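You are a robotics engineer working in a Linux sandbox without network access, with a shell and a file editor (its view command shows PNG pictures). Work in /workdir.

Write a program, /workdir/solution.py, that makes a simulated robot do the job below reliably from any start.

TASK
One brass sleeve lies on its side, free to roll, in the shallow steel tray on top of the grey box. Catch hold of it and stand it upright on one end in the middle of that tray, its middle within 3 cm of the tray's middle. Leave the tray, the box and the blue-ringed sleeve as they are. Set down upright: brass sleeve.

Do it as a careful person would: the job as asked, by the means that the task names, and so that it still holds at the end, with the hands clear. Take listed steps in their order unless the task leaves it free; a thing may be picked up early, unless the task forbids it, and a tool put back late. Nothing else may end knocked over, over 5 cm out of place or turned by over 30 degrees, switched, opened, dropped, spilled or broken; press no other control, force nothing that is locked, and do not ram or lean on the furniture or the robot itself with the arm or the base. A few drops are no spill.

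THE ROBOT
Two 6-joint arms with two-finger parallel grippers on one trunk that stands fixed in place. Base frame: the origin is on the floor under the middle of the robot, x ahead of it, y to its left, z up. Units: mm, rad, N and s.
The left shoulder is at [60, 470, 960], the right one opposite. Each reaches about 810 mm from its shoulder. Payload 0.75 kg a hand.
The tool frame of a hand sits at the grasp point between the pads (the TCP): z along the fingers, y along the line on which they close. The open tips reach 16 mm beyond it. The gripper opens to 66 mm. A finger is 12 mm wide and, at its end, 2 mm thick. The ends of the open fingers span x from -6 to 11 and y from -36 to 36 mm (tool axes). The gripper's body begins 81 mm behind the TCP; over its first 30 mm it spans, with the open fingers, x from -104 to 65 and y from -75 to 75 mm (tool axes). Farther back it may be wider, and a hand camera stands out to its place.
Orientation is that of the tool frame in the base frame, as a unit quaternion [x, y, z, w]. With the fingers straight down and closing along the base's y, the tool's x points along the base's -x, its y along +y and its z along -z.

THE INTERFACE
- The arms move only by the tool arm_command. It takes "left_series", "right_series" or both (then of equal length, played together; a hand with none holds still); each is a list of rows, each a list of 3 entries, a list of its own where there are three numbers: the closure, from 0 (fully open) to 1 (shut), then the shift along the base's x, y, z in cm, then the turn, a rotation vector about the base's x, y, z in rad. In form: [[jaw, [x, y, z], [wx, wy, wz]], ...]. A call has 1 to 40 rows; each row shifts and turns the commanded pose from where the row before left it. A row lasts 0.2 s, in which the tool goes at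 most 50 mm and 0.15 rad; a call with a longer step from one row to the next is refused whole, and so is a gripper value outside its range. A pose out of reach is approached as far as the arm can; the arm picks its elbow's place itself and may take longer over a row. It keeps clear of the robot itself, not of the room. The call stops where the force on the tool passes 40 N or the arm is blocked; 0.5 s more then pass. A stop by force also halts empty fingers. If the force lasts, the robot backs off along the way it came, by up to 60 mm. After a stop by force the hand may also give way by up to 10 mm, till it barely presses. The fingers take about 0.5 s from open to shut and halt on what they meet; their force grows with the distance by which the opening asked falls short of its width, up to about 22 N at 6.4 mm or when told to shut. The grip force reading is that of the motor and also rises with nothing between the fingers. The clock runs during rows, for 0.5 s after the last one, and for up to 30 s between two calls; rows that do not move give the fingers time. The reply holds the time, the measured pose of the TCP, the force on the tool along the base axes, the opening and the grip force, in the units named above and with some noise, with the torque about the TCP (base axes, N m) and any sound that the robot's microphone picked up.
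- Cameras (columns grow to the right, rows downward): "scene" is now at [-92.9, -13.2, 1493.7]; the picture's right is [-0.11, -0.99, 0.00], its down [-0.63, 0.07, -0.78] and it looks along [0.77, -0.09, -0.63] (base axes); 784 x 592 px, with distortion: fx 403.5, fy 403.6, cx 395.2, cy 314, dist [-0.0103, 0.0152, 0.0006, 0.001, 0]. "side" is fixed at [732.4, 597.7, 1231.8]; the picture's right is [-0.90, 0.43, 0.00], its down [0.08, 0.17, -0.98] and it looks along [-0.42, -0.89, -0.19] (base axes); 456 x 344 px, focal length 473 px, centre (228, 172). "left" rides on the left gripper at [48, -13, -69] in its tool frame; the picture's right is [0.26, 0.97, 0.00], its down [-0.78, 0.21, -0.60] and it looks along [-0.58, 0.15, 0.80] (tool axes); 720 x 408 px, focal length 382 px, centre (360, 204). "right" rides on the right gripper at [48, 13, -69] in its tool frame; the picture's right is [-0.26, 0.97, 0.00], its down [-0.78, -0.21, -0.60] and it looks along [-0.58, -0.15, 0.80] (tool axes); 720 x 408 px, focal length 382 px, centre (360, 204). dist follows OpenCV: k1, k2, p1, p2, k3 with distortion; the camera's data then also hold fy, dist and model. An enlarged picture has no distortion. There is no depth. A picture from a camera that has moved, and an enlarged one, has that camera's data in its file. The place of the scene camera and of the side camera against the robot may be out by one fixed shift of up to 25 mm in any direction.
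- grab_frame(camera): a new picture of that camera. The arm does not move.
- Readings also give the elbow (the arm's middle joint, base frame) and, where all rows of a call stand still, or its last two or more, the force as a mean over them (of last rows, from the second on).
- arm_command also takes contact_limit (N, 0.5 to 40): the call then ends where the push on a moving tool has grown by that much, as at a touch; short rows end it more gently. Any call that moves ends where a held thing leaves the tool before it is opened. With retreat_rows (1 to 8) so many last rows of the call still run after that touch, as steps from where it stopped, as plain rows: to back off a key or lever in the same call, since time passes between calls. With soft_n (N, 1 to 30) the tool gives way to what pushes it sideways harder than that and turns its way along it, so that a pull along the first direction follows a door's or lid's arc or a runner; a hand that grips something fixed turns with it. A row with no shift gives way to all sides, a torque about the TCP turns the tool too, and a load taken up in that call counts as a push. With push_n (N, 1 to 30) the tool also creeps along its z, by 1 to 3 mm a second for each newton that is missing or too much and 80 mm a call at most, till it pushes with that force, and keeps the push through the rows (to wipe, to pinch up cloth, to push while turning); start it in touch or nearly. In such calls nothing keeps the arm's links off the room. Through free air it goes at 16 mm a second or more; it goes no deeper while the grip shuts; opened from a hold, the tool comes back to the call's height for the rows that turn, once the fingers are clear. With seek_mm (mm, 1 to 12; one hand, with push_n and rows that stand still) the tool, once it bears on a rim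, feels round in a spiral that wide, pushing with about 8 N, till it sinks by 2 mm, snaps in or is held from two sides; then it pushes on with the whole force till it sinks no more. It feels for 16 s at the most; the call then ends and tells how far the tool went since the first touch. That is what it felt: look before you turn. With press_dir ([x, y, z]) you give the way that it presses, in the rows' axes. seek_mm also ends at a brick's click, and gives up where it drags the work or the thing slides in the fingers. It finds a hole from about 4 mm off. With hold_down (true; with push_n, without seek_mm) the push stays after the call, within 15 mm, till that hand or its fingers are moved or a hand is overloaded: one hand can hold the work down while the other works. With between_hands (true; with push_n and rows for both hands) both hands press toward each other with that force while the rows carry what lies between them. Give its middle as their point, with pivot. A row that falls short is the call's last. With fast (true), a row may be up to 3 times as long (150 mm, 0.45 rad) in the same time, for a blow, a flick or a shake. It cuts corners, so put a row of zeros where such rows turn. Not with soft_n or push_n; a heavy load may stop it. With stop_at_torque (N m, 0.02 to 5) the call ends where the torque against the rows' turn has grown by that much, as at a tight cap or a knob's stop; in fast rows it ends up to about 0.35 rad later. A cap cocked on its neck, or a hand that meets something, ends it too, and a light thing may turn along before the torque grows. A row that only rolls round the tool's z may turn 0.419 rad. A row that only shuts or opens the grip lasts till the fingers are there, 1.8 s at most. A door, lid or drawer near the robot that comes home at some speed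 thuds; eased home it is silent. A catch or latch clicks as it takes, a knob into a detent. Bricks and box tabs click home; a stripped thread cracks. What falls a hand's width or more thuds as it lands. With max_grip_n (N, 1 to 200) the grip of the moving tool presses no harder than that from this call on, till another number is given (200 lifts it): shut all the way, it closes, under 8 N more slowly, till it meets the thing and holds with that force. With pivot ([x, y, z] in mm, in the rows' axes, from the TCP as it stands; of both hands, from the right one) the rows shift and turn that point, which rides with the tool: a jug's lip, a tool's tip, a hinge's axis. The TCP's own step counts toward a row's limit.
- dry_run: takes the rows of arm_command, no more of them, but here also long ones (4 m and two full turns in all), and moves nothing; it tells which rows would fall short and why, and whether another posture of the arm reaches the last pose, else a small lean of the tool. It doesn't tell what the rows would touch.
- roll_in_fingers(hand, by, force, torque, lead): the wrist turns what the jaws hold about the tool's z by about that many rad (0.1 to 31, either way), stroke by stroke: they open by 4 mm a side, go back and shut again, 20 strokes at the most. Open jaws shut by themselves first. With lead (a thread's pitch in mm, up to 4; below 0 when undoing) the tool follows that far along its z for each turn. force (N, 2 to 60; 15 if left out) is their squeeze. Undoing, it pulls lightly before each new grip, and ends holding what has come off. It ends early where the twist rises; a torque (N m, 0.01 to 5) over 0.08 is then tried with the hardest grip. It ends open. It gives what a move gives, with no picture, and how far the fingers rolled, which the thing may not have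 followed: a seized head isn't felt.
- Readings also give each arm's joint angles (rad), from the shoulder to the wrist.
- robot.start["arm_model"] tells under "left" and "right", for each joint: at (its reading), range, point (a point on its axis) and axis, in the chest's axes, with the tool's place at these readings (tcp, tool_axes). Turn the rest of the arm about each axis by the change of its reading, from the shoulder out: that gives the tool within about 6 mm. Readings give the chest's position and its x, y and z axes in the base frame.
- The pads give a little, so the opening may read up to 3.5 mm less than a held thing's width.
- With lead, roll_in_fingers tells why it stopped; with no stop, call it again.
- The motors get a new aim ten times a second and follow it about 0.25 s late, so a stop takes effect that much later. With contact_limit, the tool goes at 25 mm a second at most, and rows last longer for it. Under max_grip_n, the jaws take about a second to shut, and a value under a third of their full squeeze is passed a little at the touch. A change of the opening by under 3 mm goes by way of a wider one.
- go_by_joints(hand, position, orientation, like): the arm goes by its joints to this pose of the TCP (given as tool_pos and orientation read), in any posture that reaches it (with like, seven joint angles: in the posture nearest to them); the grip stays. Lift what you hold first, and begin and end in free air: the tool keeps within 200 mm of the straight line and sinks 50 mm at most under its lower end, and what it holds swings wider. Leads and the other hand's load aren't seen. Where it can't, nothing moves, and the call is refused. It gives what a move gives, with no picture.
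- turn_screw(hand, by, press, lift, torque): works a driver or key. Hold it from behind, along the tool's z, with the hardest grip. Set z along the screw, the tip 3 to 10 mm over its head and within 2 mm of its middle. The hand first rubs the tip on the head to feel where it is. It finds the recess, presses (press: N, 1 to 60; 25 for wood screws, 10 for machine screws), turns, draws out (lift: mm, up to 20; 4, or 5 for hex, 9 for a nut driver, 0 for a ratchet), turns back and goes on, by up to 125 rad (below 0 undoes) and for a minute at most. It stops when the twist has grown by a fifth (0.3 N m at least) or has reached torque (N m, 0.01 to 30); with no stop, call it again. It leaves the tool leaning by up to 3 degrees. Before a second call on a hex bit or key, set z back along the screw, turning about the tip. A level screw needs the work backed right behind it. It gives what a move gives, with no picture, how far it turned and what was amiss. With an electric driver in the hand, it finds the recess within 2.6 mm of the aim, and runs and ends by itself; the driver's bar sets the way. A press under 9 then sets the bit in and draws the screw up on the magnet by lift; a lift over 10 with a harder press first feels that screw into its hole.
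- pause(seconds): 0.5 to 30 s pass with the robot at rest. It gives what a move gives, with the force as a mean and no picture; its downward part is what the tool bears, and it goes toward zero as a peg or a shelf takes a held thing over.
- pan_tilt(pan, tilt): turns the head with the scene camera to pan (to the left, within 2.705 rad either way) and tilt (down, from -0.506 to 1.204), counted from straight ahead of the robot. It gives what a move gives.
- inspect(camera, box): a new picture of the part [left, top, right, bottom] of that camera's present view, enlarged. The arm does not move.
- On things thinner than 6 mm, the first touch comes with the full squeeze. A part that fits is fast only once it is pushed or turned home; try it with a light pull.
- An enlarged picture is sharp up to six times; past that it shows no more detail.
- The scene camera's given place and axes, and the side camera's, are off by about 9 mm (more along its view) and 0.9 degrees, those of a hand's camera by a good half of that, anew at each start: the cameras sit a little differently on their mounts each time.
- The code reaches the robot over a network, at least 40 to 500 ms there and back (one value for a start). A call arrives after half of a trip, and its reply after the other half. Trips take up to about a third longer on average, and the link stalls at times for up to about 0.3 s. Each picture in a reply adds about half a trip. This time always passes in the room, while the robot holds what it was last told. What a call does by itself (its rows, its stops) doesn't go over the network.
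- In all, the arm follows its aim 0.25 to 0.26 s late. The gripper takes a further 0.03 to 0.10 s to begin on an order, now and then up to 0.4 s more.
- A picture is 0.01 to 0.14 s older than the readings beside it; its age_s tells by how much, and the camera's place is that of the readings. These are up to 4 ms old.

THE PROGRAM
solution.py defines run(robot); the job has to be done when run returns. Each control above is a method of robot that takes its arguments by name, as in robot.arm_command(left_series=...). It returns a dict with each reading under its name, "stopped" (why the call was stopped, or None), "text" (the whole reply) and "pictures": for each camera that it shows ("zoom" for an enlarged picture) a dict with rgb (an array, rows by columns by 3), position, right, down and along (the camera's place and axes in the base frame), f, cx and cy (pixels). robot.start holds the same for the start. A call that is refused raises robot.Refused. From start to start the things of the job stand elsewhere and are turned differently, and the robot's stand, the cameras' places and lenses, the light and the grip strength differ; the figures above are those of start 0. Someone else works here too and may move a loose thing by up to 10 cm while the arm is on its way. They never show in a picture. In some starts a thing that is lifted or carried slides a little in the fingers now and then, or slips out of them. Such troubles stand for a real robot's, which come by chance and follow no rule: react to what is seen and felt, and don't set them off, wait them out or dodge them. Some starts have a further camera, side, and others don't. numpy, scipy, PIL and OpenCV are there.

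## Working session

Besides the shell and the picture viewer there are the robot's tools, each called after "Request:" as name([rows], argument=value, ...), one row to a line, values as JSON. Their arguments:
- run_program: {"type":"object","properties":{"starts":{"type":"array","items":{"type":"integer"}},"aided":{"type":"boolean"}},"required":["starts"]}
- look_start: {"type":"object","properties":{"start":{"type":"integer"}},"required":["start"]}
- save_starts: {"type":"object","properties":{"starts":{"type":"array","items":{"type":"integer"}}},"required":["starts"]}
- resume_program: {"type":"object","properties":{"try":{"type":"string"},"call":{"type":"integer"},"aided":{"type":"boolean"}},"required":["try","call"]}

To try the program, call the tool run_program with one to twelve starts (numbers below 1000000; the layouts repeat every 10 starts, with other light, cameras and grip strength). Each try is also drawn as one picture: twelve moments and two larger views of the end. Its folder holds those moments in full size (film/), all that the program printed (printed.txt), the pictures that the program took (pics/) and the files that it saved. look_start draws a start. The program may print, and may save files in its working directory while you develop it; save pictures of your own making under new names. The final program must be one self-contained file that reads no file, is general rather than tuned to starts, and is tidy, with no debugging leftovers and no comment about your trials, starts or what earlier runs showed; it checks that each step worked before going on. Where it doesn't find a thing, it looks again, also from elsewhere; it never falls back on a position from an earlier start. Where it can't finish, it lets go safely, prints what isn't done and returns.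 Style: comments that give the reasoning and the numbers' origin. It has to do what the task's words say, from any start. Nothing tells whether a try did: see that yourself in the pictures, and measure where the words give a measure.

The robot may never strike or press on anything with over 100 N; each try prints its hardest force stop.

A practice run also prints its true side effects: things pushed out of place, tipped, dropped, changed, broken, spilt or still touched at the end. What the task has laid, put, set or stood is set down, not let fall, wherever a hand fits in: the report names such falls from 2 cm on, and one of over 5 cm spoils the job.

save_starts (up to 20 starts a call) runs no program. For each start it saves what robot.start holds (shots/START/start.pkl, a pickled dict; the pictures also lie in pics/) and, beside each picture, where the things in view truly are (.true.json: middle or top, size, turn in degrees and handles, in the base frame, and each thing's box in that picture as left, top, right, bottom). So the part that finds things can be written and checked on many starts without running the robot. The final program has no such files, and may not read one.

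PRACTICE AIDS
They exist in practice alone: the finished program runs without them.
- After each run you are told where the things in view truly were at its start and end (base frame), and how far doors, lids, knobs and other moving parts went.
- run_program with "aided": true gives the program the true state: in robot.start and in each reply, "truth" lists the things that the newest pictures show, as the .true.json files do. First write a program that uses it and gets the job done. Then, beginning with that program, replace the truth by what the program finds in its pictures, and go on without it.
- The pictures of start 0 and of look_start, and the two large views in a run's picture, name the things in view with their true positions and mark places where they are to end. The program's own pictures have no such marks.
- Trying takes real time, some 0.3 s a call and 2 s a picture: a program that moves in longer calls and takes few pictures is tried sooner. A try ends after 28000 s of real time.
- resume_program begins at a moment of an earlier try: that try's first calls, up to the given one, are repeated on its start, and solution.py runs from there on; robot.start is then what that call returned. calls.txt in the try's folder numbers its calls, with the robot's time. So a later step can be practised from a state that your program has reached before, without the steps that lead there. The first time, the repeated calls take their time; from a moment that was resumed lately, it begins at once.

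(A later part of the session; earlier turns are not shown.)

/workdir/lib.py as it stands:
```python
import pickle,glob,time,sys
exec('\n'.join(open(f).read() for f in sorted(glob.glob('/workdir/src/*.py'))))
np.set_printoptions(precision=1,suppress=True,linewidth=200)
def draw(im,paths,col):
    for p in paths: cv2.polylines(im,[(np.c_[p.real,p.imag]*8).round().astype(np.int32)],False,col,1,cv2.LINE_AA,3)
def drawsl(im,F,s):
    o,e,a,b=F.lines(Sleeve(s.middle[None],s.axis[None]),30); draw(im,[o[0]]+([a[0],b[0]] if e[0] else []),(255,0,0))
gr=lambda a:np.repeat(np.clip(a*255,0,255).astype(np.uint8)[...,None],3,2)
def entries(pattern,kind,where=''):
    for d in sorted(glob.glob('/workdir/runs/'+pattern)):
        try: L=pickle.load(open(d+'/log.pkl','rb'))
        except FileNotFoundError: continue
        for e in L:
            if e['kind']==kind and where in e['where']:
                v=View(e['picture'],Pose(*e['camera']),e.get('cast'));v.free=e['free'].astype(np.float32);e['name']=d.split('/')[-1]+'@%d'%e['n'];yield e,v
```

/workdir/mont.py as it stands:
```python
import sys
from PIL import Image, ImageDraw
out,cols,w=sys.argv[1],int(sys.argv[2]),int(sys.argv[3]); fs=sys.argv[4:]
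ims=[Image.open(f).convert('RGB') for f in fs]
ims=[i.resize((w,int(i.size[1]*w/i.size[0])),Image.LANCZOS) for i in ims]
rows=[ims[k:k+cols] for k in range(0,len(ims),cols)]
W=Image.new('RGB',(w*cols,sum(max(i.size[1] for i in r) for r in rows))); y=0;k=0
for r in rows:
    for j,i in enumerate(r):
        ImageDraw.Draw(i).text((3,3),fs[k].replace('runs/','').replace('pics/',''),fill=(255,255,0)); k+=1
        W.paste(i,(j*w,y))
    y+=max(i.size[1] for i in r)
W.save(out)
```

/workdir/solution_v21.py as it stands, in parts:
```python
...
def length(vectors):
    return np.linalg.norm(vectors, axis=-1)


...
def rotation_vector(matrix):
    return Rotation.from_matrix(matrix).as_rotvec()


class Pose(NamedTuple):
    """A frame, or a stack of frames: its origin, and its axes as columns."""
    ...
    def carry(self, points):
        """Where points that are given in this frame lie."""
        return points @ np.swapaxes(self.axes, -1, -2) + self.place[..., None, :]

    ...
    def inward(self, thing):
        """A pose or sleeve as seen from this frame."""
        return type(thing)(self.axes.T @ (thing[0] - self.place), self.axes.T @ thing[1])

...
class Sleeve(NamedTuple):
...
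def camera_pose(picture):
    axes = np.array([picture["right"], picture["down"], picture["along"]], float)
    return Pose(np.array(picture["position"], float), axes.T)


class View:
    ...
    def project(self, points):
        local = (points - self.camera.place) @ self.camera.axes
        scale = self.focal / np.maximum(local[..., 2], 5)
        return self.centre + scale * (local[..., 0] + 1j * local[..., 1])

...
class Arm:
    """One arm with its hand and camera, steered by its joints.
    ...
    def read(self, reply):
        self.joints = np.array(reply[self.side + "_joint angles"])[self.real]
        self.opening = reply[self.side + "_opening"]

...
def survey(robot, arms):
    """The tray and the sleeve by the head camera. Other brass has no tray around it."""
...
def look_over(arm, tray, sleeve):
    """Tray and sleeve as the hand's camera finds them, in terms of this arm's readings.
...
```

Request:
run_program(starts=[146,147], aided=true)

```text
start 146: the program ran to its end; ended at 90 s after 46 calls; force stops 0; side effects: none; picture: runs/022_start146/film.png
truly, at the start (base frame, mm): brass sleeve middle [465.0, 63.0, 1010.0], turned -90.0 degrees; blank tray top [520.0, 63.0, 983.0], turned -90.0 degrees; steel tray middle [520.0, 63.0, 990.0], turned -90.0 degrees; box lid middle [520.0, 63.0, 967.0], turned 0.0 degrees; shipping box middle [520.0, 63.0, 911.0], turned 0.0 degrees
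truly, at the end (base frame, mm): brass sleeve middle [524.0, 67.0, 1017.0], turned 75.0 degrees; blank tray top [520.0, 63.0, 983.0], turned -90.0 degrees; steel tray middle [520.0, 63.0, 990.0], turned -90.0 degrees; box lid middle [520.0, 63.0, 967.0], turned 0.0 degrees; shipping box middle [520.0, 63.0, 911.0], turned 0.0 degrees
truly, parts that move: parts scale tare button slides from 0 (shut) to 2 (open) mm: -0 at the start, -0 to -0 on the way, -0 at the end; slide back button slides from 0 (shut) to 4 (open) mm: -0 at the start, -0 to -0 on the way, -0 at the end
456 1.206 -0.665 0.826 0.850] lead [  0 -42  -5 -17 -13   5] F18 o 53.1 
 32  63.3 l set_down               [ 525.1   67.  1043.3] miss [-0.3  0.3 -1.1] q [0.860 0.454 1.229 -0.677 0.801 0.866] lead [  1 -40 -13 -15  -6   1] F20 o 53.1 
 33  64.5 l set_down               [ 525.1   65.7 1039.2] miss [-0.3 -1.  -0.1] q [0.860 0.454 1.246 -0.688 0.778 0.874] lead [  0 -40 -15 -13  -1   5] F19 o 53.1 
 34  65.7 l set_down               [ 523.9   66.2 1034. ] miss [-1.5 -0.6 -1.1] q [0.860 0.454 1.260 -0.689 0.770 0.887] lead [ -2 -40 -15 -19  -4   9] F17 o 53.1 
 35  66.9 l set_down               [ 527.    66.8 1034.2] miss [ 1.6 -0.   4.2] q [0.855 0.452 1.272 -0.709 0.744 0.899] lead [  0 -38 -10 -16  -2  16] F22 o 53.1 
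 36  68.1 l set_down               [ 526.7   67.3 1033.7] miss [1.4 0.5 3.4] q [0.855 0.447 1.286 -0.723 0.731 0.923] lead [  1 -33 -14   0   8   1] F26 o 53.1 
 37  69.3 l set_down               [ 525.6   67.6 1033.3] miss [0.3 0.8 3.6] q [0.853 0.443 1.290 -0.707 0.728 0.897] lead [  2 -29  -9  -4   3  16] F20 o 53.1 
 38  71.9 l set_down/set_jaws      [ 524.9   68.1 1032.7] miss [-0.7  0.5 -0.6] q [0.853 0.440 1.297 -0.709 0.724 0.909] lead [  2 -26 -16  -2   7   4] F8 o 66.0 
 39  73.3 l withdraw               [ 525.    69.6 1050.9] miss [ 0.1  1.6 -6.8] q [0.853 0.440 1.225 -0.651 0.805 0.846] lead [  6 -29 -28  -4  16   0] F9 o 66.0 
 40  75.9 l withdraw               [ 474.    82.8 1118. ] miss [ 1.6 -1.3  3.3] q [0.922 0.269 1.267 -0.637 0.944 0.826] lead [  6 -33 -15  -2  14  -1] F18 o 66.0 
 41  78.7 l park                   [ 265.6  290.2 1147.3] miss [-4.4  0.2  7.3] q [0.757 -0.234 1.531 -0.056 1.866 0.696] lead [ -6 -17  -5   0   7  -1] F16 o 66.0 
    @44 TRAY [ 456.4   30.6 1022.3] err [-63.6 -32.4  39.3] turn [ 0.7  0.2 -0.7] share 0.36 1.2s
    @44 TRAY [512.7  47.7 966.2] err [ -7.3 -15.3 -16.8] turn [ 0.8  0.3 -0.7] share 0.45 1.3s
    @44 TRAY [512.8  47.7 966.1] err [ -7.2 -15.3 -16.9] turn [ 0.8  0.2 -0.7] share 0.45 1.1s
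    @44 IN_TRAY [518.9  51.6 999.7] tilt 1 yaw -73 rel [ 5.9  4.5 33.5] relerr [ 1.9  0.5 -0.5] share 0.70 TRUE [ 4.  4. 34.] tilt 0 err [ -5.1 -15.4 -17.3] 1.0s
    @45 TRAY [ 550.9  246.3 1010.4] err [ 30.9 183.3  27.4] turn [ 0.3 -0.1 -1.2] share 0.31 1.1s
    @45 IN_TRAY [ 617.9  262.4 1037.3] tilt 90 yaw -87 rel [66.7 17.6 26.7] relerr [62.7 13.6 -7.3] share 0.43 TRUE [ 4.  4. 34.] tilt 0 err [ 93.9 195.4  20.3] 1.0s
The sleeve stands 7 mm from the tray's middle.
Done.
END [ 4.  4. 34.] tilt 0.0

start 147: the program ran to its end; ended at 91 s after 48 calls; force stops 0; side effects: none; picture: runs/022_start147/film.png
truly, at the start (base frame, mm): brass sleeve middle [415.0, 69.0, 1010.0], turned -90.0 degrees; blank tray top [470.0, 69.0, 983.0], turned -90.0 degrees; steel tray middle [470.0, 69.0, 990.0], turned -90.0 degrees; box lid middle [470.0, 69.0, 967.0], turned 0.0 degrees; shipping box middle [470.0, 69.0, 911.0], turned 0.0 degrees; parts scale tare button middle [629.0, -96.0, 869.0], slid to -0.0 (shut 0.0, open 2.0)
truly, at the end (base frame, mm): brass sleeve middle [473.0, 77.0, 1017.0], turned 78.0 degrees; blank tray top [470.0, 69.0, 983.0], turned -90.0 degrees; steel tray middle [470.0, 69.0, 990.0], turned -90.0 degrees; box lid middle [470.0, 69.0, 967.0], turned 0.0 degrees; shipping box middle [470.0, 69.0, 911.0], turned 0.0 degrees
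truly, parts that move: parts scale tare button slides from 0 (shut) to 2 (open) mm: -0 at the start, -0 to -0 on the way, -0 at the end; slide back button slides from 0 (shut) to 4 (open) mm: -0 at the start, -0 to -0 on the way, -0 at the end; slide out button slides from 0 (shut) to 4 (open) mm: -0 at the start, -0 to -0 on the way, -0 at the end
1] F16 o 53.2 
 32  62.4 l set_down               [ 480.1   76.4 1050.1] miss [0.8 1.1 3.9] q [0.951 0.358 1.363 -0.810 0.899 1.121] lead [  2 -40 -11 -14  -9  -1] F18 o 53.2 
 33  63.7 l set_down               [ 479.    74.8 1045.1] miss [-0.2 -0.5 -1.1] q [0.953 0.358 1.382 -0.822 0.878 1.122] lead [  1 -40 -16  -8  -3   0] F15 o 53.2 
 34  64.9 l set_down               [ 478.3   73.6 1040.9] miss [-0.9 -1.7 -0.2] q [0.953 0.358 1.396 -0.826 0.860 1.138] lead [ -1 -40 -17  -9   1   0] F17 o 53.2 
 35  66.1 l set_down               [ 479.1   76.2 1037.6] miss [-0.1  0.9  0.7] q [0.949 0.356 1.410 -0.833 0.852 1.152] lead [ -1 -38 -17 -11  -2   0] F15 o 53.2 
 36  67.4 l set_down               [ 478.9   75.4 1034.9] miss [-0.4  0.   1.3] q [0.948 0.356 1.419 -0.834 0.838 1.157] lead [ -1 -38 -10 -20 -10   7] F15 o 53.2 
 37  68.6 l set_down               [ 480.6   75.  1033.2] miss [ 1.4 -0.4  2.2] q [0.946 0.354 1.438 -0.864 0.810 1.178] lead [  0 -36 -13  -5  -1   1] F20 o 53.2 
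 38  69.9 l set_down               [ 480.4   75.  1032.6] miss [ 1.2 -0.4  3.5] q [0.946 0.353 1.442 -0.867 0.806 1.180] lead [ -1 -35  -9   9  -1   1] F22 o 53.2 
 39  71.1 l set_down               [ 480.2   75.8 1032.9] miss [1.  0.4 4.3] q [0.941 0.346 1.449 -0.853 0.794 1.175] lead [  2 -28  -9   6   6   8] F21 o 53.2 
 40  73.7 l set_down/set_jaws      [ 478.2   76.1 1030.1] miss [-1.9  0.3 -2.8] q [0.942 0.346 1.452 -0.840 0.798 1.180] lead [  1 -28 -12  -7   2   3] F16 o 66.0 
 41  75.2 l withdraw               [ 476.2   77.5 1047. ] miss [-2.1  1.4 -8.1] q [0.948 0.346 1.381 -0.780 0.888 1.115] lead [  2 -28 -29   4  13 -11] F8 o 66.0 
 42  77.8 l withdraw               [ 424.1   87.  1111.4] miss [-0.   0.  -1.5] q [1.035 0.199 1.379 -0.742 1.056 1.059] lead [  3 -28 -33   2  16  -6] F9 o 66.0 
 43  80.5 l park                   [ 269.3  289.1 1152.6] miss [-0.7 -0.8 12.6] q [0.759 -0.239 1.518 -0.066 1.852 0.705] lead [ -1 -19   2   2   4  -3] F16 o 66.0 
    @46 TRAY [ 338.1   28.2 1089.4] err [-131.9  -40.8  106.4] turn [0.  0.4 0.3] share 0.31 1.2s
    @46 TRAY [472.8  63.8 987.7] err [ 2.8 -5.2  4.7] turn [-0.1 -0.8  0.1] share 0.50 1.2s
    @46 TRAY [472.9  63.8 987.6] err [ 2.9 -5.2  4.6] turn [-0.1 -0.8  0.1] share 0.51 1.3s
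    @46 IN_TRAY [ 474.3   71.6 1021.1] tilt 1 yaw -10 rel [ 1.9  7.7 33.5] relerr [-1.1 -0.3 -0.5] share 0.48 TRUE [ 3.  8. 34.] tilt 0 err [ 1.3 -5.4  4.1] 1.0s
The sleeve stands 8 mm from the tray's middle.
Done.
END [ 3.  8. 34.] tilt 0.0
```

```bash
cd /workdir && P=runs/021_start146/pics; python mont.py m.png 4 400 $P/006_zoom.png $P/014_left.png $P/016_left.png $P/019_left.png $P/022_left.png $P/025_left.png $P/028_left.png $P/032_left.png $P/033_left.png $P/038_left.png $P/046_left.png $P/067_zoom.png; grep -v "^ *[0-9]" runs/022_start146/printed.txt | cut -c1-200 | head -50; grep -v "^ *[0-9]" runs/022_start147/printed.txt | cut -c1-200 | head -30
```

```text
    @5 TRAY [ 341.6   13.6 1080.8] err [-178.4  -49.4   97.8] turn [ 0.6 -0.2 -0.8] share 0.33 1.2s
    @5 TRAY [513.8  47.4 967.5] err [ -6.2 -15.6 -15.5] turn [ 0.5 -1.1 -1. ] share 0.48 1.3s
    @5 TRAY [513.8  47.4 967.5] err [ -6.2 -15.6 -15.5] turn [ 0.5 -1.1 -1. ] share 0.48 0.9s
    @5 IN_TRAY [459.6  47.8 993.2] tilt 89 yaw -1 rel [-53.8  -0.3  26.7] relerr [ 1.2 -0.3 -0.3] share 0.66 TRUE [-55.   0.  27.] tilt 90 err [ -5.4 -15.2 -16.8] 0.8s
    @6 TRAY [ 553.4  246.5 1008.7] err [ 33.4 183.5  25.7] turn [ 0.1 -0.4 -1.4] share 0.30 1.1s
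    @6 IN_TRAY [ 642.4  264.7 1035.9] tilt 90 yaw -87 rel [88.8 20.4 26.7] relerr [143.8  20.4  -0.3] share 0.37 TRUE [-55.   0.  27.] tilt 90 err [177.4 201.7  25.9] 1.0s
The sleeve lies 54 mm from the tray's middle.
    GRIP left  heading -1 slope 48 lean 0 clear 9.8 stretch 0.867 0.4s
    CAM [-1.5  1.4 -2.6] share 0.66
    @10 NEAR [ 469.8   71.5 1006.9] tilt 90 yaw -3 tool [-111.9   21.4  120. ] drift [ 9.7 23.4 12.8] share 0.68 TRUE [-55.   0.  27.] tilt 90 err [ 4.8  8.5 -3.1] 0.5s
    @10 TRAY [523.6  73.7 981.9] err [ 3.6 10.7 -1.1] turn [ 3.7 -0.3 -2.9] share 0.59 1.2s
    OVER tray err [3.9 3.8 0.4] skew [-3.7  0.3  2. ]
    @12 NEAR [ 467.3   62.6 1009.6] tilt 88 yaw -2 tool [-7.4  5.5 73.6] drift [-3.  -1.8  0.7] share 0.74 TRUE [-55.   0.  27.] tilt 90 err [ 2.3 -0.4 -0.4] 0.4s
    @15 NEAR [ 466.5   62.5 1009.1] tilt 89 yaw -2 tool [-2.9  0.3 49.4] drift [-0.7 -0.1 -0.4] share 0.72 TRUE [-55.   0.  27.] tilt 90 err [ 1.5 -0.5 -0.9] 0.5s
    @17 NEAR [ 466.5   62.7 1008.6] tilt 90 yaw -2 tool [ 2.  -0.1 33.1] drift [-0.   0.2 -0.6] share 0.66 TRUE [-55.   0.  27.] tilt 90 err [ 1.5 -0.3 -1.4] 0.5s
    @19 NEAR [ 466.5   62.8 1010. ] tilt 89 yaw -2 tool [8.4 1.  7.3] drift [0.  0.1 1.4] share 0.69 TRUE [-55.   0.  27.] tilt 90 err [ 1.5 -0.2 -0. ] 0.4s
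    @23 IN_FINGERS [9.2 0.1 6.7] tilt 88 yaw -2 swivel 51 share 0.64 TRUE [-49.   1.  65.] tilt 90 err [ 0.7 -1.  -1.7] 1.5s
    STAND [ 524.5   66.7 1057.7] heading -14 slope 39 tilt 0 stretch 0.884 0.1s
    @28 IN_FINGERS [ 9.2  0.  10. ] tilt 5 yaw -19 swivel 46 share 0.66 TRUE [ 3.  4. 60.] tilt 4 err [ 4.3 -0.8  1.2] 1.8s
    STAND [ 523.1   67.  1059.8] heading -20 slope 44 tilt 0 stretch 0.896 0.0s
    @44 TRAY [ 456.4   30.6 1022.3] err [-63.6 -32.4  39.3] turn [ 0.7  0.2 -0.7] share 0.36 1.2s
    @44 TRAY [512.7  47.7 966.2] err [ -7.3 -15.3 -16.8] turn [ 0.8  0.3 -0.7] share 0.45 1.3s
    @44 TRAY [512.8  47.7 966.1] err [ -7.2 -15.3 -16.9] turn [ 0.8  0.2 -0.7] share 0.45 1.1s
    @44 IN_TRAY [518.9  51.6 999.7] tilt 1 yaw -73 rel [ 5.9  4.5 33.5] relerr [ 1.9  0.5 -0.5] share 0.70 TRUE [ 4.  4. 34.] tilt 0 err [ -5.1 -15.4 -17.3] 1.0s
    @45 TRAY [ 550.9  246.3 1010.4] err [ 30.9 183.3  27.4] turn [ 0.3 -0.1 -1.2] share 0.31 1.1s
    @45 IN_TRAY [ 617.9  262.4 1037.3] tilt 90 yaw -87 rel [66.7 17.6 26.7] relerr [62.7 13.6 -7.3] share 0.43 TRUE [ 4.  4. 34.] tilt 0 err [ 93.9 195.4  20.3] 1.0s
The sleeve stands 7 mm from the tray's middle.
Done.
END [ 4.  4. 34.] tilt 0.0
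    @5 TRAY [ 338.1   28.  1089.3] err [-131.9  -41.   106.3] turn [0.3 0.4 0.4] share 0.29 1.0s
    @5 TRAY [471.6  63.4 988.4] err [ 1.6 -5.6  5.4] turn [-0.1 -1.  -0.1] share 0.49 0.8s
    @5 TRAY [471.6  63.4 988.4] err [ 1.6 -5.6  5.4] turn [-0.1 -1.  -0.1] share 0.49 0.9s
    @5 IN_TRAY [ 415.    63.5 1014.1] tilt 89 yaw -0 rel [-56.2  -0.1  26.7] relerr [-1.2 -0.1 -0.3] share 0.57 TRUE [-55.   0.  27.] tilt 90 err [-0.  -5.5  4.1] 0.8s
The sleeve lies 56 mm from the tray's middle.
    GRIP left  heading -0 slope 48 lean 0 clear 9.8 stretch 0.828 0.6s
    CAM [ 3.2 -2.4 -5. ] share 0.52
    @10 NEAR [ 428.    80.7 1010.6] tilt 89 yaw -1 tool [-126.    27.9  127.5] drift [12.6 17.3 -4.5] share 0.72 TRUE [-55.   0.  27.] tilt 90 err [13.  11.7  0.6] 0.4s
    @10 TRAY [483.3  84.1 986.9] err [13.3 15.1  3.9] turn [ 3.5 -1.6 -1.8] share 0.37 0.9s
    OVER tray err [9.3 7.3 2.8] skew [-3.5  1.6  1.7]
    @12 NEAR [ 419.7   70.5 1009.5] tilt 89 yaw -1 tool [-11.   5.  74.] drift [-5.1 -2.3 -1.6] share 0.68 TRUE [-55.   0.  27.] tilt 90 err [ 4.7  1.5 -0.5] 0.4s
    @15 NEAR [ 420.2   69.6 1010.7] tilt 90 yaw -2 tool [ 0.7  0.7 47.9] drift [ 0.4 -0.9  1.2] share 0.66 TRUE [-55.   0.  27.] tilt 90 err [5.2 0.6 0.7] 0.5s
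    @17 NEAR [ 419.3   68.5 1010.2] tilt 90 yaw -2 tool [ 0.9  0.1 33.4] drift [-0.8 -1.1 -0.5] share 0.63 TRUE [-55.   0.  27.] tilt 90 err [ 4.3 -0.5  0.2] 0.4s
    @19 NEAR [ 419.1   67.5 1010.5] tilt 90 yaw -2 tool [ 7.3 -0.6  8.7] drift [-0.2 -0.9  0.3] share 0.74 TRUE [-55.   0.  27.] tilt 90 err [ 4.1 -1.5  0.5] 0.4s
    @23 IN_FINGERS [8.5 0.7 7.4] tilt 90 yaw -1 swivel 49 share 0.68 TRUE [-48.   0.  68.] tilt 90 err [ 3.6 -0.4 -0.5] 1.9s
    STAND [ 479.3   75.6 1058.1] heading -7 slope 41 tilt 0 stretch 0.851 0.1s
    @29 IN_FINGERS [8.7 0.8 7.4] tilt 2 yaw -27 swivel 48 share 0.66 TRUE [ 3.  8. 61.] tilt 4 err [ 6.4 -1.2  1.7] 1.3s
    STAND [ 479.5   75.6 1058.2] heading -10 slope 42 tilt 0 stretch 0.848 0.0s
    @46 TRAY [ 338.1   28.2 1089.4] err [-131.9  -40.8  106.4] turn [0.  0.4 0.3] share 0.31 1.2s
    @46 TRAY [472.8  63.8 987.7] err [ 2.8 -5.2  4.7] turn [-0.1 -0.8  0.1] share 0.50 1.2s
    @46 TRAY [472.9  63.8 987.6] err [ 2.9 -5.2  4.6] turn [-0.1 -0.8  0.1] share 0.51 1.3s
    @46 IN_TRAY [ 474.3   71.6 1021.1] tilt 1 yaw -10 rel [ 1.9  7.7 33.5] relerr [-1.1 -0.3 -0.5] share 0.48 TRUE [ 3.  8. 34.] tilt 0 err [ 1.3 -5.4  4.1] 1.0s
The sleeve stands 8 mm from the tray's middle.
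Done.
END [ 3.  8. 34.] tilt 0.0
```

View /workdir/m.png

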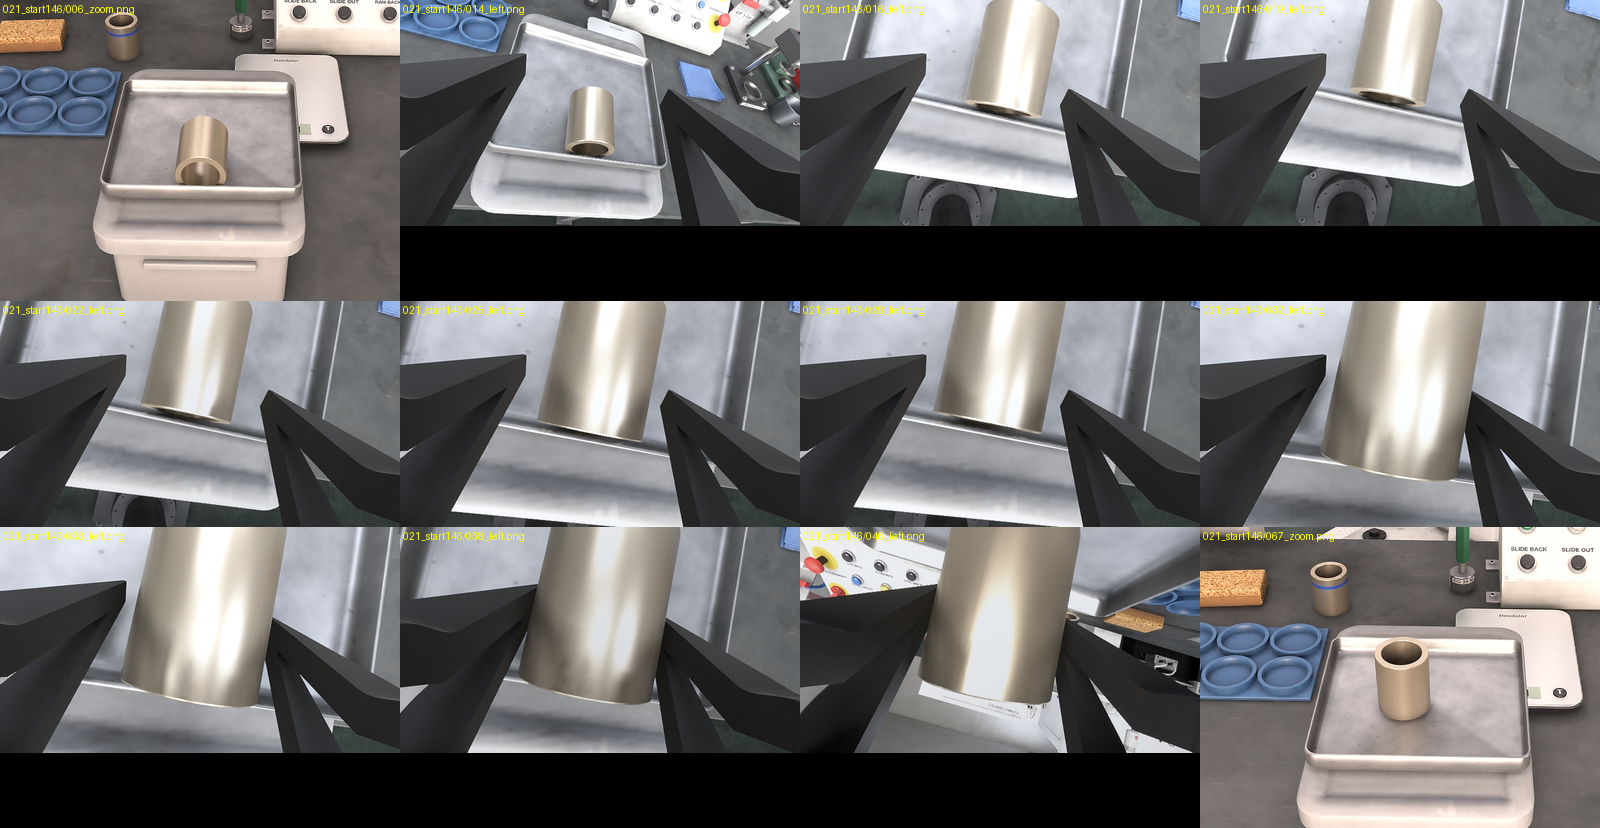

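```bash
cd /workdir && cat runs/021_start146/pics/014_left.json | head -40; cat > t_over.py <<'E'
import sys,json,glob,pickle,numpy as np,cv2
sys.path.insert(0,'.')
import importlib.util
spec=importlib.util.spec_from_file_location('S',sys.argv[1]);S=importlib.util.module_from_spec(spec);spec.loader.exec_module(S)
np.set_printoptions(precision=1,suppress=True)
def pic(f):
    d=json.load(open(f[:-4]+'.json')); d['rgb']=cv2.imread(f)[...,::-1].copy(); return d
for run in sys.argv[2:]:
    P='runs/%s/pics/'%run
    print(run, list(pic(sorted(glob.glob(P+'*_left.png'))[1]).keys()))
E
python t_over.py solution_v21.py 021_start146
```

```text
{"position": [351.8, 122.1, 1220.5], "right": [-0.0331, -0.9674, 0.251], "down": [-0.8491, -0.1052, -0.5177], "along": [0.5272, -0.2303, -0.8179], "f": 382.5, "cx": 360.0, "cy": 204.0, "age_s": 0.03}021_start146 ['position', 'right', 'down', 'along', 'f', 'cx', 'cy', 'age_s', 'rgb']
```

```bash
cd /workdir && ls runs/022_start146 runs/022_start146/pics | head -50; python mont.py m.png 2 720 runs/021_start146/pics/014_left.png runs/022_start146/fit_010.jpg runs/021_start147/pics/015_left.png runs/022_start147/fit_010.jpg
```

```text
runs/022_start146:
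calls.txt
film
film.png
fit_005.jpg
fit_006.jpg
fit_007.jpg
fit_008.jpg
fit_010.jpg
fit_012.jpg
fit_015.jpg
fit_017.jpg
fit_019.jpg
fit_023.jpg
fit_028.jpg
fit_044.jpg
fit_045.jpg
fit_046.jpg
log.pkl
pics
printed.txt
solution.py

runs/022_start146/pics:
000_left.json
000_left.png
000_right.json
000_right.png
000_scene.json
000_scene.png
000_side.json
000_side.png
005_scene.json
005_scene.png
006_zoom.json
006_zoom.png
007_zoom.json
007_zoom.png
008_zoom.json
008_zoom.png
010_zoom.json
010_zoom.png
013_left.json
013_left.png
015_left.json
015_left.png
019_left.json
019_left.png
021_left.json
021_left.png
```

View /workdir/m.png

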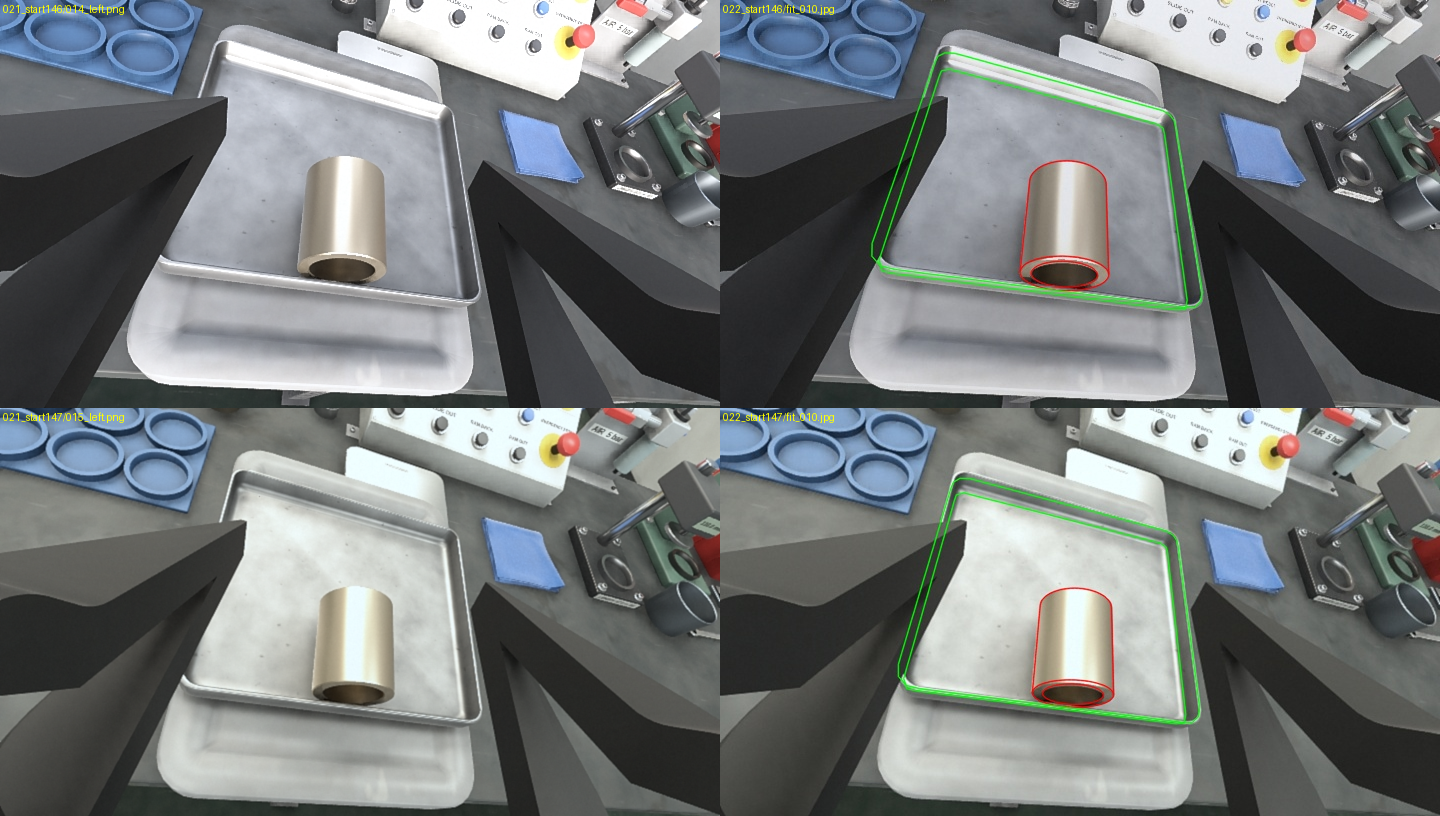

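```bash
cd /workdir && cat > t_over.py <<'E'
"""Replay survey + look_over of a run offline (left arm)."""
import sys,json,glob,pickle,re,numpy as np,cv2
import importlib.util
from multiprocessing import Pool
spec=importlib.util.spec_from_file_location('S',sys.argv[1]);S=importlib.util.module_from_spec(spec);spec.loader.exec_module(S)
np.set_printoptions(precision=1,suppress=True)
cv2.setNumThreads(1)
def pic(f):
    d=json.load(open(f[:-4]+'.json')); d['rgb']=cv2.imread(f)[...,::-1].copy(); return d
st=pickle.load(open('shots/6/start.pkl','rb'))
class R: start=st
MOUNT=S.Arm(R,'left').given_mount
def one(run):
    P='runs/%s/pics/'%run
    lefts=sorted(glob.glob(P+'*_left.png')); n=lefts[1].split('/')[-1][:3]
    zooms=iter(sorted(glob.glob(P+'*_zoom.png'))); scenes=iter(sorted(glob.glob(P+'*_scene.png'))[1:])
    class Rb:
        def pan_tilt(s,**k): pass
        def grab_frame(s,camera): return {'pictures':{'scene':pic(next(scenes))}}
        def inspect(s,**k): return {'pictures':{'zoom':pic(next(zooms))}}
    arms=[S.Arm(R,'left'),S.Arm(R,'right')]
    tray,sleeve=S.survey(Rb(),arms)
    p=pic(lefts[1]); cam=S.camera_pose(p)
    ax=cam.axes@MOUNT.axes.T; tool=S.Pose(cam.place-ax@MOUNT.place,ax)
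    class A(S.Arm):
        pose=property(lambda s:S.Pose(tool.place,s.skew@tool.axes))
        def reach(s,*a): pass
        def picture(s): return p
    a=A(R,'left'); a.finger_pictures=[pic(lefts[0])['rgb']]
    out=[]
    ft=S.fit_tray
    def spy(v,*k):
        r=ft(v,*k); out.append((v,k,r)); return r
    S.fit_tray=spy
    t,s=S.look_over(a,tray,sleeve)
    S.fit_tray=ft
    v,k,r=out[-1]; im=p['rgb'].copy()
    for g in (S.RIM,S.FOOT):
        q=v.project(r[0].carry(g)); cv2.polylines(im,[(np.c_[q.real,q.imag]*8).round().astype(np.int32)],False,(0,255,0),1,cv2.LINE_AA,3)
    cv2.imwrite('ov_%s.jpg'%run,im[...,::-1])
    return f"{run} cam {a.mount.place-a.given_mount.place} tray {t.place} sleeve rel {t.inward(s).middle} (head {tray.inward(sleeve).middle}) skew {np.degrees(S.rotation_vector(a.skew))} share {r[1]:.2f}"
if __name__=='__main__':
    with Pool(4) as p:
        for l in p.map(one,sys.argv[2:]): print(l)
E
nproc; python t_over.py solution_v21.py $(ls runs | grep "^02[12]_")
```

```text
2multiprocessing.pool.RemoteTraceback: 
"""
Traceback (most recent call last):
  File "/workdir/t_over.py", line 15, in one
    lefts=sorted(glob.glob(P+'*_left.png')); n=lefts[1].split('/')[-1][:3]
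                                               ~~~~~^^^
IndexError: list index out of range
"""

The above exception was the direct cause of the following exception:

Traceback (most recent call last):
  File "/workdir/t_over.py", line 44, in <module>
    for l in p.map(one,sys.argv[2:]): print(l)
             ~~~~~^^^^^^^^^^^^^^^^^^
IndexError: list index out of range
```

```bash
cd /workdir && for r in $(ls runs | grep "^02[12]_"); do echo $r $(ls runs/$r/pics | grep -c left.png) $(ls runs/$r/pics | grep -c right.png); done; python - <<'E'
import re
s=open('/workdir/t_over.py').read()
s=s.replace("""    lefts=sorted(glob.glob(P+'*_left.png')); n=lefts[1].split('/')[-1][:3]""","""    first=sorted(f for f in glob.glob(P+'*_left.png')+glob.glob(P+'*_right.png') if '/000_' not in f)[0]
    side='left' if first.endswith('left.png') else 'right'
    lefts=sorted(glob.glob(P+'*_%s.png'%side)); MOUNT=S.Arm(R,side).given_mount""").replace("a=A(R,'left')","a=A(R,side)").replace('f"{run} cam','f"{run} {side} cam').replace("Pool(4)","Pool(2)")
open('/workdir/t_over.py','w').write(s)
E
time python t_over.py solution_v21.py $(ls runs | grep "^02[12]_")
```

```text
021_start140 8 1
021_start141 8 1
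021_start142 1 9
021_start143 1 9
021_start144 9 1
021_start145 8 1
021_start146 11 1
021_start147 8 1
021_start148 8 1
021_start149 8 1
022_start146 8 1
022_start147 8 1
021_start140 left cam [ 7.1  4.1 -7.7] tray [567.9  22.8 974.1] sleeve rel [-54.2  -0.2  25.5] (head [-54.6   0.1  26.7]) skew [ 1.5 -2.1  0.5] share 0.60
021_start141 left cam [-2.1 -0.1  0.9] tray [493.9   6.9 979. ] sleeve rel [-54.3  -0.5  26.2] (head [-53.6   0.2  26.7]) skew [-0.1 -0.3  0.4] share 0.64
021_start142 right cam [ 3.6 -4.9  2.6] tray [525.   -4.3 964.3] sleeve rel [-54.4   0.8  25.1] (head [-55.6   0.   26.7]) skew [-4.  -4.   2.5] share 0.52
021_start143 right cam [-6.6 -0.4  8.9] tray [524.9 -48.1 970.2] sleeve rel [-54.3   0.7  25.8] (head [-52.7  -0.3  26.7]) skew [-6.4 -4.6  2.2] share 0.68
021_start144 left cam [ 3.3 -0.8 -3.8] tray [551.6   6.7 979.5] sleeve rel [-54.7  -0.3  25.4] (head [-54.    0.1  26.7]) skew [-0.6 -2.  -0.4] share 0.64
021_start145 left cam [-3.6  0.2  2.2] tray [575.9  31.  986.7] sleeve rel [-54.1   0.2  25.2] (head [-54.2   0.1  26.7]) skew [ 1.5  0.  -3.8] share 0.63
021_start146 left cam [-1.7  1.2 -2.4] tray [528.8  83.4 983.8] sleeve rel [-53.4  -8.4  25.4] (head [-53.8  -0.3  26.7]) skew [-0.4 -1.3  3. ] share 0.53
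021_start147 left cam [ 3.2 -2.6 -4.8] tray [479.3  80.  984.7] sleeve rel [-54.4  -4.6  25.6] (head [-56.2  -0.1  26.7]) skew [-2.8  1.5  2.2] share 0.36
021_start148 left cam [-0.  -4.8 -7. ] tray [570.6  82.1 971.9] sleeve rel [-54.7  -0.8  27.5] (head [-53.9   0.1  26.7]) skew [ 0.8 -1.3 -1.5] share 0.54
021_start149 left cam [-2.1 -3.8 -6.2] tray [573.9  26.6 979.5] sleeve rel [-54.5  -0.8  25.8] (head [-54.   -0.1  26.7]) skew [-0.3  0.1 -2. ] share 0.63
022_start146 left cam [-1.7  1.1 -2.5] tray [524.1  67.5 983.2] sleeve rel [-53.6  -3.2  25.5] (head [-53.8  -0.3  26.7]) skew [-3.9  0.4  1.9] share 0.59
022_start147 left cam [ 3.2 -2.6 -4.8] tray [478.2  76.3 985.4] sleeve rel [-54.5  -3.5  25.4] (head [-56.2  -0.1  26.7]) skew [-3.6  1.7  1.8] share 0.37
real	1m58.712s
user	3m25.879s
sys	0m2.862s
```

```bash
cd /workdir && python mont.py m.png 2 720 ov_021_start146.jpg ov_021_start147.jpg ov_021_start140.jpg ov_021_start143.jpg ov_021_start148.jpg ov_021_start142.jpg
```

```text
(no output)
```

View /workdir/m.png

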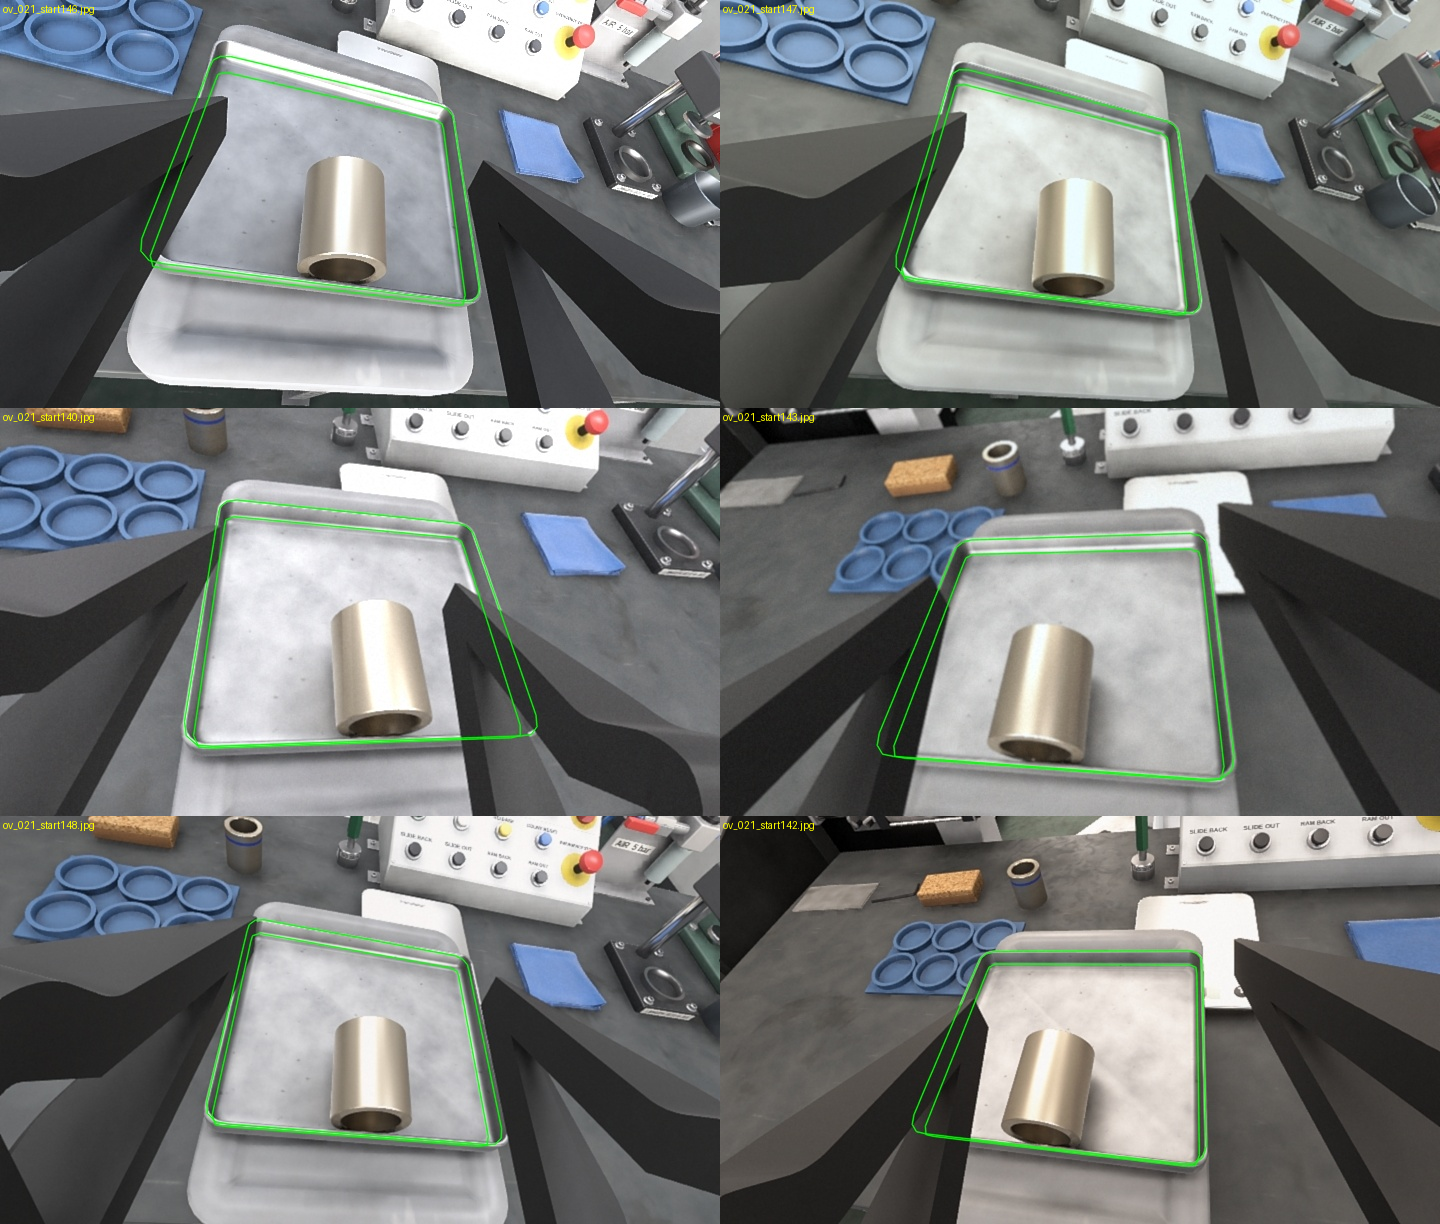

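```bash
cd /workdir && cat t_fit.py | head -60; ls runs/*/log.pkl | wc -l; ls runs/*/log.pkl | cut -d/ -f2 | tr '\n' ' '
```

```text
from lib import *
import os
os.makedirs('pics/f',exist_ok=True)
kind=sys.argv[1]; sh=[]
for e,v in entries(sys.argv[2],kind):
    F=SleeveFinder(v); old=Sleeve(*e['res'])
    if kind=='near':
        g=Sleeve(*e['arg']); s=F.near(g,22 if 'look_over' in e['where'] else 8)
    elif kind=='in_fingers': s=F.in_fingers(Sleeve(*e['arg']))
    else: s=F.in_tray(Pose(*e['arg']))
    d=length(s.middle-old.middle); a=np.degrees(np.arccos(min(abs(s.axis@old.axis),1))); sh.append(F.share(s))
    if d>3 or a>4 or sh[-1]<.38:
        t=np.array(e['truth']['brass sleeve']['centre'])
        print(e['name'],'d %.0f a %.0f share %.2f (old %.2f)'%(d,a,sh[-1],F.share(old)),*((old.middle-t,s.middle-t) if kind!='in_fingers' else (old.middle,s.middle)))
        im=np.array(e['picture']['rgb']); drawsl(im,F,s); cv2.imwrite('pics/f/%s_%s.jpg'%(kind,e['name']),im[...,::-1])
print(kind,len(sh),np.percentile(sh,[0,2,10,50,90]).round(2).tolist())
105
004_start0 004_start3 005_start0 005_start1 005_start2 005_start3 005_start4 005_start5 005_start6 005_start7 008_start0 008_start3 009_start10 009_start11 009_start12 009_start13 009_start14 009_start15 009_start17 009_start3 009_start8 009_start9 010_start8 011_start10 011_start11 011_start12 011_start13 011_start14 011_start15 011_start17 011_start18 011_start19 011_start20 011_start21 011_start9 012_start1 012_start16 012_start19 012_start2 012_start22 012_start23 012_start24 012_start4 012_start5 012_start6 012_start7 012_start9 013_start25 013_start26 013_start27 013_start28 013_start29 013_start32 014_start30 014_start31 014_start33 014_start34 014_start35 014_start36 014_start37 014_start38 015_start10 015_start22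 015_start29 015_start34 015_start35 015_start36 015_start38 015_start39 016_start20 016_start21 016_start22 016_start23 016_start24 016_start25 016_start26 016_start27 016_start28 016_start29 017_start20 017_start22 017_start24 018_start22 018_start24 018_start25 018_start30 018_start32 019_start22 019_start24 019_start31 019_start33 019_start35 019_start39 020_start0 020_start10 020_start15 020_start18 020_start19 020_start30 020_start38 020_start5 020_start8 020_start9 022_start146 022_start147 
```

```bash
cd /workdir && cat lib.py; cat > t_ov2.py <<'E'
import pickle,glob,sys,numpy as np
np.set_printoptions(precision=1,suppress=True,linewidth=200)
sys.path.insert(0,'.')
from solution_v21 import *
out=[]
for f in sorted(glob.glob('runs/01[1-9]*/log.pkl')+glob.glob('runs/02*/log.pkl')):
    L=pickle.load(open(f,'rb'))
    for i,e in enumerate(L):
        if e['kind']=='tray' and 'look_over' in e['where']:
            s=L[i-1]; assert s['kind']=='near'
            T=e['truth']; 
            if 'brass sleeve' not in T: continue
            true=np.array(T['brass sleeve']['centre'])-np.array(T['blank tray']['top'])
            e['name']=f.split('/')[1]+'_%d'%e['n']; e['seen']=s['res']; e['true_rel']=true
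            out.append(e)
pickle.dump(out,open('over_all.pkl','wb'))
E=[];G=[]
for e in out:
    seen=Sleeve(*e['seen']); rel=Pose(*e['res'][0]).inward(seen).middle; g=Pose(*e['arg'][0]).inward(seen).middle
    E.append(rel-e['true_rel']);G.append(g-e['true_rel'])
    if length(E[-1][:2])>3 or length(G[-1][:2])>4: print(e['name'],'true',e['true_rel'],'fit err',E[-1],'head err',G[-1],'share %.2f'%e['res'][1])
E=np.array(E);G=np.array(G);print(len(E),'fit',E.mean(0),E.std(0),'head',np.median(G,0),np.median(abs(G),0))
E
python t_ov2.py
```

```text
import pickle,glob,time,sys
exec('\n'.join(open(f).read() for f in sorted(glob.glob('/workdir/src/*.py'))))
np.set_printoptions(precision=1,suppress=True,linewidth=200)
def draw(im,paths,col):
    for p in paths: cv2.polylines(im,[(np.c_[p.real,p.imag]*8).round().astype(np.int32)],False,col,1,cv2.LINE_AA,3)
def drawsl(im,F,s):
    o,e,a,b=F.lines(Sleeve(s.middle[None],s.axis[None]),30); draw(im,[o[0]]+([a[0],b[0]] if e[0] else []),(255,0,0))
gr=lambda a:np.repeat(np.clip(a*255,0,255).astype(np.uint8)[...,None],3,2)
def entries(pattern,kind,where=''):
    for d in sorted(glob.glob('/workdir/runs/'+pattern)):
        try: L=pickle.load(open(d+'/log.pkl','rb'))
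        except FileNotFoundError: continue
        for e in L:
            if e['kind']==kind and where in e['where']:
                v=View(e['picture'],Pose(*e['camera']),e.get('cast'));v.free=e['free'].astype(np.float32);e['name']=d.split('/')[-1]+'@%d'%e['n'];yield e,v
011_start15_7 true [-55.   0.  27.] fit err [ 1.5 -2.7 -1.1] head err [ 0.4  0.1 -0.3] share 0.54
011_start17_7 true [-55.   0.  27.] fit err [ 0.8 -3.7 -1. ] head err [-0.5  0.1 -0.3] share 0.46
013_start29_9 true [-55.   0.  27.] fit err [-0.  -0.  -0.8] head err [ 5.6 -3.6 -0.3] share 0.55
014_start37_52 true [-40.   5.  27.] fit err [-0.1 -3.4  0.8] head err [ 0.1 -0.7 -0.3] share 0.46
015_start10_59 true [-42.  28.  34.] fit err [ 1.6 -5.5 -1. ] head err [-0.8  0.5 -0.5] share 0.72
015_start29_10 true [-55.   0.  27.] fit err [ 0.1 -0.2 -1. ] head err [ 5.5 -3.7 -0.3] share 0.57
016_start29_9 true [-55.   0.  27.] fit err [ 0.4 -0.  -1.8] head err [ 5.2 -3.8 -0.3] share 0.59
020_start30_74 true [-36.  -7.  27.] fit err [ 2.1 -2.2  0.1] head err [ 1.5 -0.5 -0.3] share 0.63
022_start146_10 true [-55.   0.  27.] fit err [ 1.4 -3.3 -1.5] head err [ 1.2 -0.3 -0.3] share 0.59
022_start147_10 true [-55.   0.  27.] fit err [ 0.5 -3.6 -1.6] head err [-1.2 -0.1 -0.3] share 0.37
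127 fit [ 0.5 -0.6 -0.7] [0.6 1.2 0.8] head [ 0.2 -0.1 -0.3] [0.6 0.1 0.3]
```

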